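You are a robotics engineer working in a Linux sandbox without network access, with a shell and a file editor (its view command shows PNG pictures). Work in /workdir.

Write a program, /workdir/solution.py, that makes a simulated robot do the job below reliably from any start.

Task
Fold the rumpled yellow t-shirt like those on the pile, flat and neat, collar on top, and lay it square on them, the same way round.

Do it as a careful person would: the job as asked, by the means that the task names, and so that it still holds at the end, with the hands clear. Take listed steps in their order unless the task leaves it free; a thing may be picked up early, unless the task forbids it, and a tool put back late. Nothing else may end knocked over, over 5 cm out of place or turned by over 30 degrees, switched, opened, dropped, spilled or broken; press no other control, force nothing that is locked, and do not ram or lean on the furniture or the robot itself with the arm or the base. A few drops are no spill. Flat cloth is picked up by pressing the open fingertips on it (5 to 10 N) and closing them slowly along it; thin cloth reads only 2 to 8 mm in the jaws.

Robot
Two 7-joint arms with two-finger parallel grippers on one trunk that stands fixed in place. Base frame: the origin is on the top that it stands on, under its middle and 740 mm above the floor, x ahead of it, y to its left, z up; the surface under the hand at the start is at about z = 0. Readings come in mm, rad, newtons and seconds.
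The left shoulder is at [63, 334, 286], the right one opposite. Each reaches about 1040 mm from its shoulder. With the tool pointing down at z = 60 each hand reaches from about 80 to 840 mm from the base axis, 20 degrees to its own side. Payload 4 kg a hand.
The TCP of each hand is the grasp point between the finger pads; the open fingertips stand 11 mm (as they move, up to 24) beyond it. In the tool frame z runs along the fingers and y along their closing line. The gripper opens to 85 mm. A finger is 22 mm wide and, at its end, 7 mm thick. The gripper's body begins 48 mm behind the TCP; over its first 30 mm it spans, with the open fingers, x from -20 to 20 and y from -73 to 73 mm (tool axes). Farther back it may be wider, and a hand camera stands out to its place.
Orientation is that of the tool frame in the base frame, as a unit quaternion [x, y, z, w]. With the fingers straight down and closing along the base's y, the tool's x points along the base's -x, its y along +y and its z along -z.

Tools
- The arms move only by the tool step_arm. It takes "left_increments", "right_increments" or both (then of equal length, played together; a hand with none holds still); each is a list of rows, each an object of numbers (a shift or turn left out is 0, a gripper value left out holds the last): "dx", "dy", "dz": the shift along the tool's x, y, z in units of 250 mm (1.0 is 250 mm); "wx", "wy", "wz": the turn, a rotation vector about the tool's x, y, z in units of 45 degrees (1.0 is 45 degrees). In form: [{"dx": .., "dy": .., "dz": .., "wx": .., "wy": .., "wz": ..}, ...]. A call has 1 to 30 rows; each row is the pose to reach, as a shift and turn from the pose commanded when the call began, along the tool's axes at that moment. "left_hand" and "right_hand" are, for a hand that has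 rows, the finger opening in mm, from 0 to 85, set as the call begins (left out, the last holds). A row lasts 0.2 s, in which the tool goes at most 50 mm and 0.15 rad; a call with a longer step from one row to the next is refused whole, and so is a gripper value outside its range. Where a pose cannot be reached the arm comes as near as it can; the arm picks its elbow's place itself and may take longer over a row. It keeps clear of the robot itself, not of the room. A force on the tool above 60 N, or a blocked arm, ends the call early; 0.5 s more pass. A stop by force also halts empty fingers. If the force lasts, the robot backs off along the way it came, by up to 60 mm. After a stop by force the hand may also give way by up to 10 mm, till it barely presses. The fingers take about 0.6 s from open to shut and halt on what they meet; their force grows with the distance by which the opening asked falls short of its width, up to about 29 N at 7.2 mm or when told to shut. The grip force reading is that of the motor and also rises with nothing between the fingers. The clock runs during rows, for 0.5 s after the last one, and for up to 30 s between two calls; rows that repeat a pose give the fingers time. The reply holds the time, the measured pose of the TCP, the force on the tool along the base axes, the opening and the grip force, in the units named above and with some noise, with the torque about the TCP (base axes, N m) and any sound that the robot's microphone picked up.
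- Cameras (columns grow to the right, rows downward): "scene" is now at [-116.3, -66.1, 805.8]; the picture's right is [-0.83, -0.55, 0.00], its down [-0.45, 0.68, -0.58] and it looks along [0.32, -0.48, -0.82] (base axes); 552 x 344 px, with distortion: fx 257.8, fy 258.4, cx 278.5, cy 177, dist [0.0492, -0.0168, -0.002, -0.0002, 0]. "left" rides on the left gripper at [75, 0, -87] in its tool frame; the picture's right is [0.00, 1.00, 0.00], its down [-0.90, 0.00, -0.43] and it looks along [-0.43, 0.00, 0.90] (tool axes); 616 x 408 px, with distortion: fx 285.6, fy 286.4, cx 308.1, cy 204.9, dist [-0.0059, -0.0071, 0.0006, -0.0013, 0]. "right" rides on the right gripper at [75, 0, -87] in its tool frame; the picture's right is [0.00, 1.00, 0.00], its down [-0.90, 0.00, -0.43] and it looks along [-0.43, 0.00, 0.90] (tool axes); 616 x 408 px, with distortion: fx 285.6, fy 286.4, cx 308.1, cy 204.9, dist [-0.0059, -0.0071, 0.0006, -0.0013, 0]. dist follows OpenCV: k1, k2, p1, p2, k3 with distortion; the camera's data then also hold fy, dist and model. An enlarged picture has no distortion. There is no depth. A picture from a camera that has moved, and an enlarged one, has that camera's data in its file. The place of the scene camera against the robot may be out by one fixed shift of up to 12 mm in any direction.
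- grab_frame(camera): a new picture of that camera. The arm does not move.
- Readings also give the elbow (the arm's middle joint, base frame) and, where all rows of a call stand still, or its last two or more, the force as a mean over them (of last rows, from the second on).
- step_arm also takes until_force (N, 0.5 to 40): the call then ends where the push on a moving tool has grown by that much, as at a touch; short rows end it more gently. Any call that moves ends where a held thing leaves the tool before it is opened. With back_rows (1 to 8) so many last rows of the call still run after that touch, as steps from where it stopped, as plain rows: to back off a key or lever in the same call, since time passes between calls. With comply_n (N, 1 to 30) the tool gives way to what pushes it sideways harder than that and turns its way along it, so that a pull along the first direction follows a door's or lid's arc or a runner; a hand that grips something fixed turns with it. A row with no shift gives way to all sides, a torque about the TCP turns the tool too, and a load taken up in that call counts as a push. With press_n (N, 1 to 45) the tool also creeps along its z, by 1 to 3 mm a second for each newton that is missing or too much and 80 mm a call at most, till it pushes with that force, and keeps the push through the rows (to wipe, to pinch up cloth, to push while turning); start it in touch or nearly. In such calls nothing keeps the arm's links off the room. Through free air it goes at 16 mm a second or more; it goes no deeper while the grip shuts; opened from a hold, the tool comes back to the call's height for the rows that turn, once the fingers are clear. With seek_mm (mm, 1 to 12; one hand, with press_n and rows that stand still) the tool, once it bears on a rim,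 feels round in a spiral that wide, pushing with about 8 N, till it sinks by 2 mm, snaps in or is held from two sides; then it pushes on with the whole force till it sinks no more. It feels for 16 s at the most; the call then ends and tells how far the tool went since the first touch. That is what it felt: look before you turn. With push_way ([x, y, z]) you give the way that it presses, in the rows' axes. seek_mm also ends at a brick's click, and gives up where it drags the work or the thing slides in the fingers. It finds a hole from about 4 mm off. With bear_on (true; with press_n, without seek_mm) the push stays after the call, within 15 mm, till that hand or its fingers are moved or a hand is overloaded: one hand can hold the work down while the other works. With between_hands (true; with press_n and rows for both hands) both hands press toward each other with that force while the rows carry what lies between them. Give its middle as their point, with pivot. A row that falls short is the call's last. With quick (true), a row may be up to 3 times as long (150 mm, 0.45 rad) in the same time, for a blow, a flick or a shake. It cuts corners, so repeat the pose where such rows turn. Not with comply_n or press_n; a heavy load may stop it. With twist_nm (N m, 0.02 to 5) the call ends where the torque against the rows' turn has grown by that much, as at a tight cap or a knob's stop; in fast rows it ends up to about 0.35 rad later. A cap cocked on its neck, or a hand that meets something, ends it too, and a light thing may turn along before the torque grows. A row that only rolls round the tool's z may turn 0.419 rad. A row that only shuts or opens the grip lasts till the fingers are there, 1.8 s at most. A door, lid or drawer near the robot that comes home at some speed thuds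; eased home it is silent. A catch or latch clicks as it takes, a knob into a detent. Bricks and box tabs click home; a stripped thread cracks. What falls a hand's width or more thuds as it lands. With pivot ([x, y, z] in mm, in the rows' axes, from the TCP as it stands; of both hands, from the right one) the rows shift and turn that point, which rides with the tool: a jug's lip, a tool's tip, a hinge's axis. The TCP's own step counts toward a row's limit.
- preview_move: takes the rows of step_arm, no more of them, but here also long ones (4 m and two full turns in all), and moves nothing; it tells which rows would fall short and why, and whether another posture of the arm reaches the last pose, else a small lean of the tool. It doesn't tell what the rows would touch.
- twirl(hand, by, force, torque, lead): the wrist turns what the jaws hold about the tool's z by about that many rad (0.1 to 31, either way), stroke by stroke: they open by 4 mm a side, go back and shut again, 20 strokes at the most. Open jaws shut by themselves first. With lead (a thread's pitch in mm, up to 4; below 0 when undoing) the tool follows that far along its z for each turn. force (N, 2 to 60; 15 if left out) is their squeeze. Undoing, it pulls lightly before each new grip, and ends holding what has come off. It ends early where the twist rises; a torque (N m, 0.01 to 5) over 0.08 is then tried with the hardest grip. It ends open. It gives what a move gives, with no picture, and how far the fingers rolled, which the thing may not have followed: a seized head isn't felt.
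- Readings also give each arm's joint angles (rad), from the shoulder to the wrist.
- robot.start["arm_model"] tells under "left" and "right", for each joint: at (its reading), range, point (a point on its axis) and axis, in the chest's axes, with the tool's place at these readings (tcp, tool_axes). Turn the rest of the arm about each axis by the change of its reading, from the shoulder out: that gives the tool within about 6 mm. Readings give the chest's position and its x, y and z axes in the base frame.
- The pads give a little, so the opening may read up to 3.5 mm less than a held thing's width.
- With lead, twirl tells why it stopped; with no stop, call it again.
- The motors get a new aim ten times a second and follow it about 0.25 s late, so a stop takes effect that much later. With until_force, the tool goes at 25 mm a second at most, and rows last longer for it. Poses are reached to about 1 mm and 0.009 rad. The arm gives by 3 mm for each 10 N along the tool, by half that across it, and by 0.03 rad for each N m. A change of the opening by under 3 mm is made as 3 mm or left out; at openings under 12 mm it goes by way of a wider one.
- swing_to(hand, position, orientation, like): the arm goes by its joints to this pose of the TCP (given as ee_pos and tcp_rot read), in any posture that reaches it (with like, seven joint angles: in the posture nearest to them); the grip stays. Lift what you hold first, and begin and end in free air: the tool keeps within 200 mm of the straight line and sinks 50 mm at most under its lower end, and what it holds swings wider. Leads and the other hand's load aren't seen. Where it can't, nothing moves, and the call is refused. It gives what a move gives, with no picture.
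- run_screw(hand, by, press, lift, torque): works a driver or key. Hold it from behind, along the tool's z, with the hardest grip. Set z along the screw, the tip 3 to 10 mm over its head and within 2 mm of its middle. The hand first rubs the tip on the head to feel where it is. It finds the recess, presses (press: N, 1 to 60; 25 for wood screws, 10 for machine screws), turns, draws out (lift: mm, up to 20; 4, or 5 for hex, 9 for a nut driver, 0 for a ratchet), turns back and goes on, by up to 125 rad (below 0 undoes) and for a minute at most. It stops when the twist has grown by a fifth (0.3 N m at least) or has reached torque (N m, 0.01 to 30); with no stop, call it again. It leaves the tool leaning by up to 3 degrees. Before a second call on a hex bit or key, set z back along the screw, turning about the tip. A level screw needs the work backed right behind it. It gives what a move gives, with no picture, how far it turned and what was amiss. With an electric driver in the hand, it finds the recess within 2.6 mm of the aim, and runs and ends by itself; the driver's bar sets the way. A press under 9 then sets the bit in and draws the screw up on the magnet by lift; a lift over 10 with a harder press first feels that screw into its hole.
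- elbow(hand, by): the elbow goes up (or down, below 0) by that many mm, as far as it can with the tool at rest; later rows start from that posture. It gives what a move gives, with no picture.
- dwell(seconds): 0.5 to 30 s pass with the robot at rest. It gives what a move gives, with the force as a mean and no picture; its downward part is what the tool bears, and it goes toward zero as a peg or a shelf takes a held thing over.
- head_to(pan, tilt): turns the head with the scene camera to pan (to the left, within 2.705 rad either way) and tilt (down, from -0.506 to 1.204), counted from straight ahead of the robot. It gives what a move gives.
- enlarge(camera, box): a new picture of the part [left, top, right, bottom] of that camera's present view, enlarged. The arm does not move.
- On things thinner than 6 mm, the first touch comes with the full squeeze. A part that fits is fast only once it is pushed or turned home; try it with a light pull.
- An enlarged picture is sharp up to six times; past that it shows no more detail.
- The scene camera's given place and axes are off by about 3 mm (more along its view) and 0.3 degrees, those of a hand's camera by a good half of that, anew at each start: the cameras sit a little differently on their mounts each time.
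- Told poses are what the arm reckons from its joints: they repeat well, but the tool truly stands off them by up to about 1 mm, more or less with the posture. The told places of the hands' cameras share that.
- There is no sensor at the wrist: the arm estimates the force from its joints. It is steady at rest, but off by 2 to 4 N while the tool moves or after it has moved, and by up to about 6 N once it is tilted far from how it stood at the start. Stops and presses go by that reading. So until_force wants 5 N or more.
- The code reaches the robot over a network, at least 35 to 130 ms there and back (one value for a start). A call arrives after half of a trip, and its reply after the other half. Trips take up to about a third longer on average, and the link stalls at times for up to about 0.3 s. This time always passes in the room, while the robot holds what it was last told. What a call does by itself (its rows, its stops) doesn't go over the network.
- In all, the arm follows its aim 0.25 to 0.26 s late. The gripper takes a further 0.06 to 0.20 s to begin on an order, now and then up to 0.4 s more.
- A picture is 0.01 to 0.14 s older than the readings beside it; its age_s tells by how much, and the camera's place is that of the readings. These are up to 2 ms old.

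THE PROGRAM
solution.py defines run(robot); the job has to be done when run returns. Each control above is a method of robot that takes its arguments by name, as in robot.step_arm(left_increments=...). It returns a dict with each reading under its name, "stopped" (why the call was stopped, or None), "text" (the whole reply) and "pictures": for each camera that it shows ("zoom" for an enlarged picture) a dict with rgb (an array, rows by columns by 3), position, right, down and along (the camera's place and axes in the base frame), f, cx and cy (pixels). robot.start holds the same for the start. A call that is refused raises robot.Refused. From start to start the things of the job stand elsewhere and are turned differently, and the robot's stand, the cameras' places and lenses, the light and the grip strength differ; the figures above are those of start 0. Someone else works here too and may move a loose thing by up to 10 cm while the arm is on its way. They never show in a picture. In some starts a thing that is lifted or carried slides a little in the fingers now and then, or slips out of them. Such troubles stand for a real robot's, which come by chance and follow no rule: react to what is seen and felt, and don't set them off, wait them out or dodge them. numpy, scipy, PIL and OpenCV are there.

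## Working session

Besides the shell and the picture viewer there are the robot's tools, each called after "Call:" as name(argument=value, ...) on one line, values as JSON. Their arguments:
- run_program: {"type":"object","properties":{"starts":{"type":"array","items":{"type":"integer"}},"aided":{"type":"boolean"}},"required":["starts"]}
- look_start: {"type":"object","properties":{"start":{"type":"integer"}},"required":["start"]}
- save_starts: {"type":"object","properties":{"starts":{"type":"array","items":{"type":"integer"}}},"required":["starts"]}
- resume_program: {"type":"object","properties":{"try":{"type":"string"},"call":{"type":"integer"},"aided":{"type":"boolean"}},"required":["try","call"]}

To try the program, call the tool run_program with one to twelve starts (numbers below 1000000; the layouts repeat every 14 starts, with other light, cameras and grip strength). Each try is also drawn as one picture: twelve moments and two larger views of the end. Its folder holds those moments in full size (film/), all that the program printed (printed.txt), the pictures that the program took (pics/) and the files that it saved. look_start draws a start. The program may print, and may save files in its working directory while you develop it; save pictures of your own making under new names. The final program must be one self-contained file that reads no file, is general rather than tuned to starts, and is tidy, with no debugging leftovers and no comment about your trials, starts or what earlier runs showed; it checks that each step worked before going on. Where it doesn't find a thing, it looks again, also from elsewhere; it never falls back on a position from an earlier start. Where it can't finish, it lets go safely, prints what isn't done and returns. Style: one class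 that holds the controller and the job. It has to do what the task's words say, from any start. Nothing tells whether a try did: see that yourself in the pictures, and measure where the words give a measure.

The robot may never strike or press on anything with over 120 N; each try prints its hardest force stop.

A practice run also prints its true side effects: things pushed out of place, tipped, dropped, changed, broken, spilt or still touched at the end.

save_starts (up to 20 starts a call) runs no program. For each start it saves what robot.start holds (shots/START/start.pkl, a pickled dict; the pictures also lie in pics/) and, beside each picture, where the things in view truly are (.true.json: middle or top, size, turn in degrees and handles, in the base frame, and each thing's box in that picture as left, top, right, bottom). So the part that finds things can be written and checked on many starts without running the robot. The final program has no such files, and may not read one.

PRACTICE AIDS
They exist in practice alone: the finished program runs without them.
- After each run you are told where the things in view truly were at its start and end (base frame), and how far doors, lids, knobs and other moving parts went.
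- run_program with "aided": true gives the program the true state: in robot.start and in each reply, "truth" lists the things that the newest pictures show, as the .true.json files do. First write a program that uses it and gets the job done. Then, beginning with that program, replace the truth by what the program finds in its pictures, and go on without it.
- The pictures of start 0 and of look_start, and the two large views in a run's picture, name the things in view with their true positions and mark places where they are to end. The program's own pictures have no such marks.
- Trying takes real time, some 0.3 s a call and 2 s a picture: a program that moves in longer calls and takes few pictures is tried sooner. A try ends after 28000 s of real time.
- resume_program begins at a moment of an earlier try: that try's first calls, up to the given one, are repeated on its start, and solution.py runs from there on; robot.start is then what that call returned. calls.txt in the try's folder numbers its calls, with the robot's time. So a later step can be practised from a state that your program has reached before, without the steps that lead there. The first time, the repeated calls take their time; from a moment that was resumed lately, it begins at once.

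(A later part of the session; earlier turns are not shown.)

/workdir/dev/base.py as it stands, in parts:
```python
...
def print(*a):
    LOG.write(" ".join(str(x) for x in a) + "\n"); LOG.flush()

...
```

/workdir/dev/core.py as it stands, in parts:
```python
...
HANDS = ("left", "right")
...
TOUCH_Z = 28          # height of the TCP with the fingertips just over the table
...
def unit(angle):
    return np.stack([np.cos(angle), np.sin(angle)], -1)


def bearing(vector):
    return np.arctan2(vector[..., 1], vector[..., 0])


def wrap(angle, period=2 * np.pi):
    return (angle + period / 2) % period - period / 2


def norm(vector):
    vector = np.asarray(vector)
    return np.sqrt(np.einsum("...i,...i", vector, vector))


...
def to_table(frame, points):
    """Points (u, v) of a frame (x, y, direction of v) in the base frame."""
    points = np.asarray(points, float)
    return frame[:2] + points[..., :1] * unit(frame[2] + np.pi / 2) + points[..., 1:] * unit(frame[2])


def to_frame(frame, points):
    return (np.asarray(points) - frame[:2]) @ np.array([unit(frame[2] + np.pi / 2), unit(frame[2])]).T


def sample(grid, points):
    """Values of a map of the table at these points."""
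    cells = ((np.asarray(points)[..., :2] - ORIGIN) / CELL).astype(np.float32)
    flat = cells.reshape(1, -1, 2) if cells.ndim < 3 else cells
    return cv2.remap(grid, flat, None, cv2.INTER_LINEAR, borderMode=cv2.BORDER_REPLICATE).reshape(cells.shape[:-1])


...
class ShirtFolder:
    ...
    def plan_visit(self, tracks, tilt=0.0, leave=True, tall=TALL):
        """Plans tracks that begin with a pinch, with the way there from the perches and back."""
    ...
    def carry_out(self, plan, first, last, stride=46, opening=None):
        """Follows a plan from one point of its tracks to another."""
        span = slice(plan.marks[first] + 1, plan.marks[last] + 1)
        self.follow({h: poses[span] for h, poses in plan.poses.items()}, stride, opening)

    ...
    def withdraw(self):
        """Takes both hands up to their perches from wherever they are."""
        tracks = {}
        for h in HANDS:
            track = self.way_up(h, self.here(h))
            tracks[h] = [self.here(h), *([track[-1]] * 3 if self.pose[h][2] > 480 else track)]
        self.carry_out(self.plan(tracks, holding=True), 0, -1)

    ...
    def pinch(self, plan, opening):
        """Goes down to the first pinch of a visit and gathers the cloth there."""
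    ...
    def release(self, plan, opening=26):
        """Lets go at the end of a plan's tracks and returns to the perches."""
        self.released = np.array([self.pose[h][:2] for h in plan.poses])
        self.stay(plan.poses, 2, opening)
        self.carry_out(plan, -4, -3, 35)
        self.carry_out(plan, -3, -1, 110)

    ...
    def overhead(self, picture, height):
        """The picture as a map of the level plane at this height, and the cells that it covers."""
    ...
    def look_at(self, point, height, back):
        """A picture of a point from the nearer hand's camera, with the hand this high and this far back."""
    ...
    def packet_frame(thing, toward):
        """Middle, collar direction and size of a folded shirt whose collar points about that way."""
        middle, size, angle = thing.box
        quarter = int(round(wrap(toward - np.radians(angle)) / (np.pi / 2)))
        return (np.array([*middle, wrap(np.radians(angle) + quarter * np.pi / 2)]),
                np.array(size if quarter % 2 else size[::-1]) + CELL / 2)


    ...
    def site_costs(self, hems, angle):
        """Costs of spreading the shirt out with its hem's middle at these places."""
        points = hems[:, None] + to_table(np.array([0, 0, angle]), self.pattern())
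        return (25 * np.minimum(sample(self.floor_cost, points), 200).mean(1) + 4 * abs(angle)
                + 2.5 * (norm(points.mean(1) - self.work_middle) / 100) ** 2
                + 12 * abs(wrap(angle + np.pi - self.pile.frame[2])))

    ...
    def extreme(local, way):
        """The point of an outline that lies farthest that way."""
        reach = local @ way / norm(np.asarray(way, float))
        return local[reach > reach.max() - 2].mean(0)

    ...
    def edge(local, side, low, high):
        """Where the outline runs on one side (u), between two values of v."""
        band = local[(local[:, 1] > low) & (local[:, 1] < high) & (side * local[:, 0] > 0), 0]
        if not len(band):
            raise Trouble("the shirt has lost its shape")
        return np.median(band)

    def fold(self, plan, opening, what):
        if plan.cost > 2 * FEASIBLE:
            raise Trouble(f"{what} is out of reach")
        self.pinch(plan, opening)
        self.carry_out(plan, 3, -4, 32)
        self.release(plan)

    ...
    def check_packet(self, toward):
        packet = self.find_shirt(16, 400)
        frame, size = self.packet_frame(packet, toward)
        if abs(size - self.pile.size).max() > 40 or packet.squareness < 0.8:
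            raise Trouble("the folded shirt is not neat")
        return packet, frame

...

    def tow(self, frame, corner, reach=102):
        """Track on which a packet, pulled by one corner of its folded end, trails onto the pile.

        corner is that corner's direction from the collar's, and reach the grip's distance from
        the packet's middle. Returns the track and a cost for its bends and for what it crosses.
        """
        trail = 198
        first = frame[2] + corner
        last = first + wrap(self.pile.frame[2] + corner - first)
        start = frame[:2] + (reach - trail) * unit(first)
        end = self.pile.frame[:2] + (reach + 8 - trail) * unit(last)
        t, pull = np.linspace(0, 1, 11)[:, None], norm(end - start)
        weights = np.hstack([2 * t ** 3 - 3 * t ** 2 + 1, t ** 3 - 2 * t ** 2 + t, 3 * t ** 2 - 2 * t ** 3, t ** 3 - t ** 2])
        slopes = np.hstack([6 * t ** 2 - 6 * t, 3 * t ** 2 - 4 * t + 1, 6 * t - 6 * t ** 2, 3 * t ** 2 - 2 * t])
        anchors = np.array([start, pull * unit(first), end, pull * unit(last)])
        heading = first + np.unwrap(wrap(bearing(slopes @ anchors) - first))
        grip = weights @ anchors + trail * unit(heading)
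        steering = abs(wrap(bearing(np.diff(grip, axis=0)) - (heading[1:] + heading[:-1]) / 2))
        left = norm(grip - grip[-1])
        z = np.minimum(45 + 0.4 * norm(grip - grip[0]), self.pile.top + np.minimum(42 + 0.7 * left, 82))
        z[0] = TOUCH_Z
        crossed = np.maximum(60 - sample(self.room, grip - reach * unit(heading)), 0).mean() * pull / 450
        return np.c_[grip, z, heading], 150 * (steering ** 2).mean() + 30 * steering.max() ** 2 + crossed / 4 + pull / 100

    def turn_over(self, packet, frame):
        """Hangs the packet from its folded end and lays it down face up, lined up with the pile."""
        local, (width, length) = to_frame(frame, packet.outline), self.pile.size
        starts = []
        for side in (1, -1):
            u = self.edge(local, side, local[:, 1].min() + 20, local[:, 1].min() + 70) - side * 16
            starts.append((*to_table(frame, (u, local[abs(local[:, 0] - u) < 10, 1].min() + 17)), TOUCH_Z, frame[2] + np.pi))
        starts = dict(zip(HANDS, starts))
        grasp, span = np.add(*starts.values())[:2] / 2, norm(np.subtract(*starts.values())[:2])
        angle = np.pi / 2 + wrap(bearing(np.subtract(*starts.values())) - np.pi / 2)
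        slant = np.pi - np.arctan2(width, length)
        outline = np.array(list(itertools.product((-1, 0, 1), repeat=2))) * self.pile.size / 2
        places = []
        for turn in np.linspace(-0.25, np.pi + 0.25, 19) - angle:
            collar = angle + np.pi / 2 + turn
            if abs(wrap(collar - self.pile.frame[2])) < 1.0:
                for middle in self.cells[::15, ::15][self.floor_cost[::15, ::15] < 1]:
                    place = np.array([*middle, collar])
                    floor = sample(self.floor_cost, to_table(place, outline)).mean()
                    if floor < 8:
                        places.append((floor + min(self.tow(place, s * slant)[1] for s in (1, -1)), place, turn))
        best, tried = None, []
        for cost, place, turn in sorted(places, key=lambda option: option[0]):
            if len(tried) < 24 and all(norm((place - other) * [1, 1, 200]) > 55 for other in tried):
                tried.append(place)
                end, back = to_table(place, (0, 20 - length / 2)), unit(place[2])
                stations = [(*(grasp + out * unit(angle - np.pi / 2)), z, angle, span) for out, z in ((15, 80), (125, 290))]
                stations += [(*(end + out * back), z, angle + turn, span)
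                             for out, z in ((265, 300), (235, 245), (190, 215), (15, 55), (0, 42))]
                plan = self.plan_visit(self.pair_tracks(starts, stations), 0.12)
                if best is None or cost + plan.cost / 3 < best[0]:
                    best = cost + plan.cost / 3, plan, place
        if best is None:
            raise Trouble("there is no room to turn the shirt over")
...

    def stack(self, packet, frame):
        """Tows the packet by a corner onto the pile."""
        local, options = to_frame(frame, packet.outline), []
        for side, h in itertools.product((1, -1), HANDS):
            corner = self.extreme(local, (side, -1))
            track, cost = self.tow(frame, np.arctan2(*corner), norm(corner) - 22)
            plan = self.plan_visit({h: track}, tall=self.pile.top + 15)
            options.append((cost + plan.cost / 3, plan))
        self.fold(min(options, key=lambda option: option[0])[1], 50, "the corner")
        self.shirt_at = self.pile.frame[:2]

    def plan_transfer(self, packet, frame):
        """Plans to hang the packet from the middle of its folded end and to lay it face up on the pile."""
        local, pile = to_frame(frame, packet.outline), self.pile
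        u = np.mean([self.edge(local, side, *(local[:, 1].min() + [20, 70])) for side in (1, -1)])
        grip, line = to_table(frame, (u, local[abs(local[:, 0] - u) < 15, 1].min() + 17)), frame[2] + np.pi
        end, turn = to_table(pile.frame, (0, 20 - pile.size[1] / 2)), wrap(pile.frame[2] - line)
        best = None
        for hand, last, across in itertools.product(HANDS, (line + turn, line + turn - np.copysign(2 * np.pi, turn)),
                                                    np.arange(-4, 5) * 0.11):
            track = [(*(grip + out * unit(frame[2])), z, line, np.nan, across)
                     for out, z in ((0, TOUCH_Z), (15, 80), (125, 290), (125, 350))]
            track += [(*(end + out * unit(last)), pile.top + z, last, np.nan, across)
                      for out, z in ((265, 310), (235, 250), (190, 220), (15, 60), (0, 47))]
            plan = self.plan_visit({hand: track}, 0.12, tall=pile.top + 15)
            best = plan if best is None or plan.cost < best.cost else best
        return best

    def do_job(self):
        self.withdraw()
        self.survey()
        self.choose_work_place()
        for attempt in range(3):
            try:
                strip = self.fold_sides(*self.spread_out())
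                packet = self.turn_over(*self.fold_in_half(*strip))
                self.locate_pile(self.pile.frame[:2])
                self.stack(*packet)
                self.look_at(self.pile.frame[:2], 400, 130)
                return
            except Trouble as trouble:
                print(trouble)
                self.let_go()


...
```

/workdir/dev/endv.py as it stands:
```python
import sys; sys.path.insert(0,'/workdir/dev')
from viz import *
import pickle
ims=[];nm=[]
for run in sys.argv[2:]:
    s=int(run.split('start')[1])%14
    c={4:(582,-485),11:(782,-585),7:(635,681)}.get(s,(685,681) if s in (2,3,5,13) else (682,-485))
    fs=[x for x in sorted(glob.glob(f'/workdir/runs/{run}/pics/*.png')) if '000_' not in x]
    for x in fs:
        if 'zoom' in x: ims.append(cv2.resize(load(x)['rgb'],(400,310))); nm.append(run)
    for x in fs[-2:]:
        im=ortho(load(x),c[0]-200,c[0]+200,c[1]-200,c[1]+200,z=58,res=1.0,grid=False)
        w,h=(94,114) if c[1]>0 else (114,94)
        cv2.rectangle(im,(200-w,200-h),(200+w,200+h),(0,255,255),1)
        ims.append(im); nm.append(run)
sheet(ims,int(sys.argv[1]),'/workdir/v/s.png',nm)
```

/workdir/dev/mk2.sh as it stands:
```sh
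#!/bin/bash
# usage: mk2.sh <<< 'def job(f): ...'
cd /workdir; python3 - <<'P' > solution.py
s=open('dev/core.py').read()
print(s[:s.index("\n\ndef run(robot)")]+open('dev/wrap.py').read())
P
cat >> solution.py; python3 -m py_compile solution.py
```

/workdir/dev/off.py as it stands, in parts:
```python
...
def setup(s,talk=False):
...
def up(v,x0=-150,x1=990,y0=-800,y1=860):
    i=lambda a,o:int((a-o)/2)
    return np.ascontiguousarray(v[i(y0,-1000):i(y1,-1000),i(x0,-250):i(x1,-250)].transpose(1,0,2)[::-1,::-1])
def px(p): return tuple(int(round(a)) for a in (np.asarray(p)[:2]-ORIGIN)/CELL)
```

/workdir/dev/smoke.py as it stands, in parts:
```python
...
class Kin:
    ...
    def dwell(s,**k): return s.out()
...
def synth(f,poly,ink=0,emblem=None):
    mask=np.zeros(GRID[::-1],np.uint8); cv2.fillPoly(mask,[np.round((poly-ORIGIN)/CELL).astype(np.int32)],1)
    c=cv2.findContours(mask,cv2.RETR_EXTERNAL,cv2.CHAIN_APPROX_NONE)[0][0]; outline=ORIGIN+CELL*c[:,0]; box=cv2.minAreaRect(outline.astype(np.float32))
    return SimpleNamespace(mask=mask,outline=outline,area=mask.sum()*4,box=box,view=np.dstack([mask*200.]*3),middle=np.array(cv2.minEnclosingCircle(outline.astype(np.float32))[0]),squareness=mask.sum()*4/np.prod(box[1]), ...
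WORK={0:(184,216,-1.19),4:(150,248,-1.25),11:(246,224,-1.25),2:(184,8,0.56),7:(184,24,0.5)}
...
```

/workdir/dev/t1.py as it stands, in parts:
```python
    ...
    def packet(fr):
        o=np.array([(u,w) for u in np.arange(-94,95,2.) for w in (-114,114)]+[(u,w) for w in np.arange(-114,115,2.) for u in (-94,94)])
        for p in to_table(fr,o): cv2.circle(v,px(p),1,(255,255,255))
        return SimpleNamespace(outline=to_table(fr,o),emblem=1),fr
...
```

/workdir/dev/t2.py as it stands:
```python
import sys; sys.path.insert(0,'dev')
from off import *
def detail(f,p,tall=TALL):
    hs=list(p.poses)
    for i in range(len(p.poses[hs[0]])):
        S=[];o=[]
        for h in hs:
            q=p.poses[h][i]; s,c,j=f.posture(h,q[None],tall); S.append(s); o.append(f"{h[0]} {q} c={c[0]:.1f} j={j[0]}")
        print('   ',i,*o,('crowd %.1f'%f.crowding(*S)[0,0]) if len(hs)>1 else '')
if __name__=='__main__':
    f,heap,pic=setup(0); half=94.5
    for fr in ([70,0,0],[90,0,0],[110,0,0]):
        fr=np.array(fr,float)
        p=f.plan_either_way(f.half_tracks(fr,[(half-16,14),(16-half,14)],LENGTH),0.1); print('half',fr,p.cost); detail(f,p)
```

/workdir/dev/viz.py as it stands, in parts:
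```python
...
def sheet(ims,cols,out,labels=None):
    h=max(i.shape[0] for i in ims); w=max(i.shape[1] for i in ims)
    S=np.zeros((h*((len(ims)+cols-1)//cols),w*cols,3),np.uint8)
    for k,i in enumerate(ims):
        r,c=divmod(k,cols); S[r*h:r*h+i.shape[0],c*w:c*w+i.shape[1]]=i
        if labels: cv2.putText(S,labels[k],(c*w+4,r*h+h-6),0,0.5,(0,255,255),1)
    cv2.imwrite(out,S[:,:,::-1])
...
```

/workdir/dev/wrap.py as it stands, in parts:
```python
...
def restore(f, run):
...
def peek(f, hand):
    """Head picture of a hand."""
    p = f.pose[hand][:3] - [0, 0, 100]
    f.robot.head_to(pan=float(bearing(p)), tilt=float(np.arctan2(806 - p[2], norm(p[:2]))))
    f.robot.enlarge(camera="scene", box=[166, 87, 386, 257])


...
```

View /workdir/v/s.png

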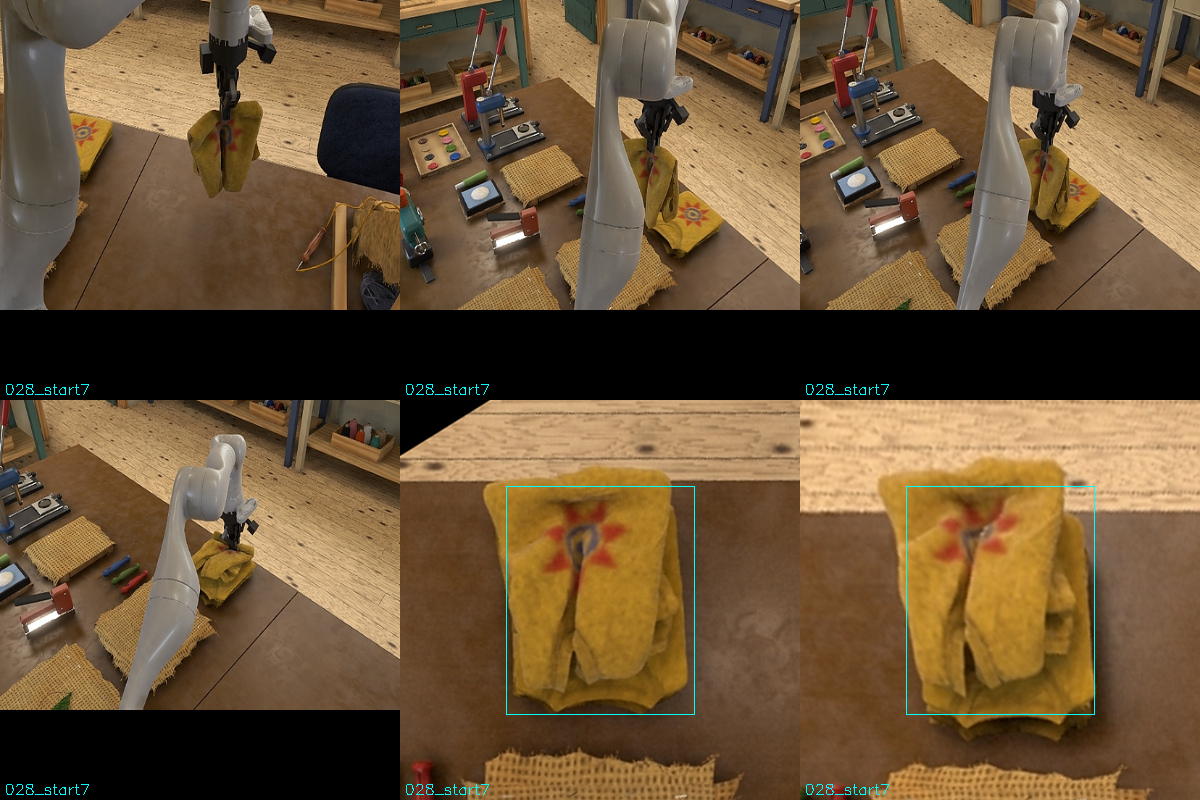

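```bash
cd /workdir; export OMP_NUM_THREADS=1 OPENBLAS_NUM_THREADS=1; python3 - <<'E'
s=open('dev/core.py').read()
def sub(a,b,n=1):
    global s
    assert s.count(a)>=1,a
    s=s.replace(a,b)
def between(a,b,new):
    global s
    i=s.index(a); j=s.index(b,i); s=s[:i]+new+s[j:]
between("    def plan_transfer","    def do_job","")
between("    def tow(self","    def turn_over",'''    tow_grip = SimpleNamespace(v=0, line=np.pi / 2, inset=17, opening=44, height=82, lead=0.0)

    def tow(self, frame, rim, line):
        """Track on which a packet, pulled by a point (u, v) of its rim, trails onto the pile.

        line is the rim's outward direction there, from the collar's. Returns the track and a
        cost for its bends and for what it crosses.
        """
        trail, way = 195, self.tow_grip
        outward = np.array([np.sin(line), np.cos(line)])
        pull = np.arctan2(*(rim - way.inset * outward)) + np.sign(rim[0]) * way.lead
        first = frame[2] + pull
        last = first + wrap(self.pile.frame[2] + pull - first)
        start = to_table(frame, rim - way.inset * outward) - trail * unit(first)
        end = to_table(self.pile.frame, rim - (way.inset + way.opening / 2 + 3) * outward) - trail * unit(last)
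        t, span = np.linspace(0, 1, 13)[:, None], norm(end - start)
        weights = np.hstack([2 * t ** 3 - 3 * t ** 2 + 1, t ** 3 - 2 * t ** 2 + t, 3 * t ** 2 - 2 * t ** 3, t ** 3 - t ** 2])
        slopes = np.hstack([6 * t ** 2 - 6 * t, 3 * t ** 2 - 4 * t + 1, 6 * t - 6 * t ** 2, 3 * t ** 2 - 2 * t])
        anchors = np.array([start, span * unit(first), end, span * unit(last)])
        heading = first + np.unwrap(wrap(bearing(slopes @ anchors) - first))
        grip = weights @ anchors + trail * unit(heading)
        steering = abs(wrap(bearing(np.diff(grip, axis=0)) - (heading[1:] + heading[:-1]) / 2))
        left = norm(grip - grip[-1])
        z = np.minimum(45 + 0.4 * norm(grip - grip[0]), self.pile.top + np.minimum(42 + 0.7 * left, way.height))
        z = np.minimum(z, np.maximum(50, self.pile.top + way.height - 0.5 * (left - 330)))
        z[0] = TOUCH_Z
        crossed = np.maximum(60 - sample(self.room, grip - 100 * unit(heading)), 0).mean() * span / 450
        return (np.c_[grip, z, heading + line - pull],
                150 * (steering ** 2).mean() + 30 * steering.max() ** 2 + crossed / 4 + span / 100)

''')
sub("        slant = np.pi - np.arctan2(width, length)\n","        way = self.tow_grip\n")
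sub("min(self.tow(place, s * slant)[1] for s in (1, -1))","min(self.tow(place, np.array([s * width / 2, way.v]), s * way.line)[1] for s in (1, -1))")
sub("to_table(place, (0, 20 - length / 2))","to_table(place, (0, 42 - length / 2))")
between("    def stack(self","    def do_job",'''    def plan_tow(self, packet, frame):
        local, way, options = to_frame(frame, packet.outline), self.tow_grip, []
        for side, h in itertools.product((1, -1), HANDS):
            rim = (self.extreme(local, (side, -1)) if way.v < -100
                   else np.array([self.edge(local, side, way.v - 15, way.v + 15), way.v]))
            track, cost = self.tow(frame, rim, side * way.line)
            plan = self.plan_visit({h: track}, 0.1, tall=self.pile.top + 15)
            options.append((cost + plan.cost / 3, plan))
        return min(options, key=lambda option: option[0])[1]

    def stack(self, packet, frame):
        """Tows the packet onto the pile."""
        self.fold(self.plan_tow(packet, frame), self.tow_grip.opening, "the folded shirt")
        self.shirt_at = self.pile.frame[:2]

''')
sub("            costs += 12 * abs" if False else "                + 12 * abs(wrap(angle + np.pi - self.pile.frame[2])))","                + 12 * abs(wrap(angle + np.pi - self.pile.frame[2])))")
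open('dev/core.py','w').write(s)
E
cat > dev/t9.py <<'E'
import sys; sys.path.insert(0,'dev')
from smoke import *
from t2 import detail
ims=[]
for s in (7,0,11):
  for v,line in ((0,np.pi/2),(-50,np.pi/2)):
    f,heap,pic=setup(s); f.robot=Kin(f.robot.start); f.reply=f.robot.dwell(); f.work=np.array(WORK[s],float); f.withdraw()
    f.tow_grip.v,f.tow_grip.line=v,line
    rect=np.array([(-1,-1),(1,-1),(1,1),(-1,1)])*[94.5,114.5]
    p=synth(f,to_table(f.work,rect+[0,315])); t=time.time()
    def check(t):
        q=synth(f,to_table(np.array([*f.shirt_at,t]),rect),3000,f.shirt_at); return q,f.packet_frame(q,t)[0]
    f.check_packet=check
    fo=f.fold
    f.fold=lambda plan,o,w:(print(w,round(plan.cost)),fo(plan,o,w))
    q,fr=f.turn_over(p,f.packet_frame(p,f.work[2])[0]); plan=f.plan_tow(q,fr); print(s,v,fr,plan.cost,time.time()-t)
    im=f.overhead(pic,0)[0].astype(np.uint8).copy()
    for c in q.outline[::3]: cv2.circle(im,px(c),1,(0,255,255),-1)
    for P in list(plan.poses.values())[0][plan.marks[3]:plan.marks[-4]+1]: cv2.line(im,px(P[:2]-20*unit(P[3]-np.pi/2)),px(P[:2]+20*unit(P[3]-np.pi/2)),(255,0,0),2)
    ims.append(cv2.resize(up(im),None,fx=0.6,fy=0.6))
sheet(ims,2,'v/s.png')
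E
rm -f v/s.png; python3 dev/t9.py
```

```text
the folded end 47
7 0 [560.   170.     2.94] 25.7495 3.5676395893096924
the folded end 31
7 -50 [380.   230.    -3.14] 65.09007297385762 3.4477720260620117
the folded end 27
0 0 [140.06 -99.76   1.33] 25.545518942200943 4.42387843132019
the folded end 34
0 -50 [ 320.   -280.      1.52] 24.895830014660405 4.155349969863892
the folded end 28
11 0 [140.06 -99.76   1.33] 30.43230379283679 4.779654264450073
the folded end 19
11 -50 [ 350.06 -279.76    1.33] 30.84370948401536 3.380033016204834
```

View /workdir/v/s.png

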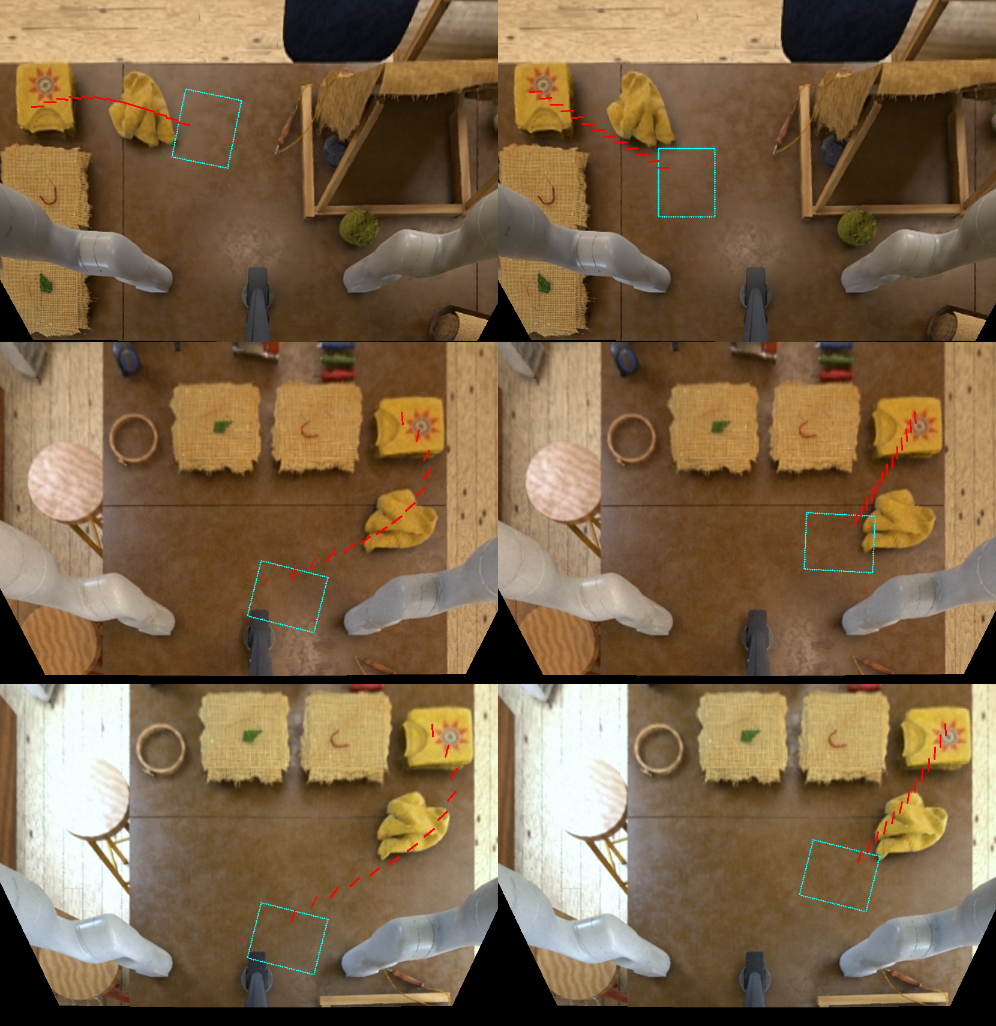

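```bash
cd /workdir; cat > dev/job29.py <<'E'
def job(f):
    restore(f, "025_start7")
    f.shirt_at = np.array([490., 145])
    f.pile.size = np.array([185., 223])
    f.tow_grip.v = -50
    plan = f.plan_tow(*f.turn_over(*f.check_packet(0.49)))
    f.pinch(plan, f.tow_grip.opening)
    last = 3
    for k in (7, 10, 12, 15):
        f.carry_out(plan, last, k, 32); peek(f, "left"); last = k
    f.release(plan)
    f.look_at(f.pile.frame[:2], 400, 130)
    f.look_at(f.pile.frame[:2], 400, 400)
E
dev/mk2.sh < dev/job29.py
```

```text
(no output)
```

Call:
resume_program(try="025_start7", call=229, aided=true)

```text
start 7: the program ran to its end; ended at 681 s after 55 calls; force stops 0; side effects: none; picture: runs/029_start7/film.png
truly, at the start (base frame, mm): yellow t-shirt middle [597.0, 374.0, 26.0], its own corners (two of the hem, then the upper outer ends) [[593.0, 355.0, 1.0], [646.0, 396.0, 1.0], [679.0, 422.0, 5.0], [532.0, 299.0, 1.0]], the middle of its top edge [711.0, 388.0, 1.0], 24% lying open; heart practice frame middle [337.0, 681.0, 25.0], turned 180.0 degrees; maple punch needle middle [531.0, -86.0, 11.0], turned 155.0 degrees; yarn ball middle [455.0, -252.0, 34.0], turned -150.0 degrees; folded yellow t-shirt middle [635.0, 681.0, 31.0], turned 91.0 degrees; folded yellow t-shirt middle [624.0, 689.0, 10.0], turned 89.0 degrees
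truly, at the end (base frame, mm): yellow t-shirt middle [654.0, 638.0, 50.0], its own corners (two of the hem, then the upper outer ends) [[585.0, 535.0, 18.0], [578.0, 633.0, 52.0], [592.0, 688.0, 46.0], [668.0, 527.0, 8.0]], the middle of its top edge [540.0, 657.0, 43.0], 27% lying open
```

```bash
cd /workdir; rm -f v/s.png; cp runs/029_start7/shot02.png runs/029_start7/pics/001_zoom_a.png 2>/dev/null; echo '{}' > runs/029_start7/pics/001_zoom_a.json; python3 dev/endv.py 4 029_start7; grep "< check_packet\|END" runs/029_start7/log.txt | cut -c1-200
```

```text
   < check_packet ({area=35168.00 box=((498.87, 142.82), (212.83, 190.60), 27.53) middle=[487.37 146.05] squareness=0.87 ink=0.00}, [498.87 142.82   0.48])
   < check_packet ({area=35504.00 box=((352.90, 198.59), (230.51, 180.28), 3.43) middle=[352.42 204.75] squareness=0.85 ink=4592.00}, [352.9  198.59  -3.08])
END 719.9110202789307
```

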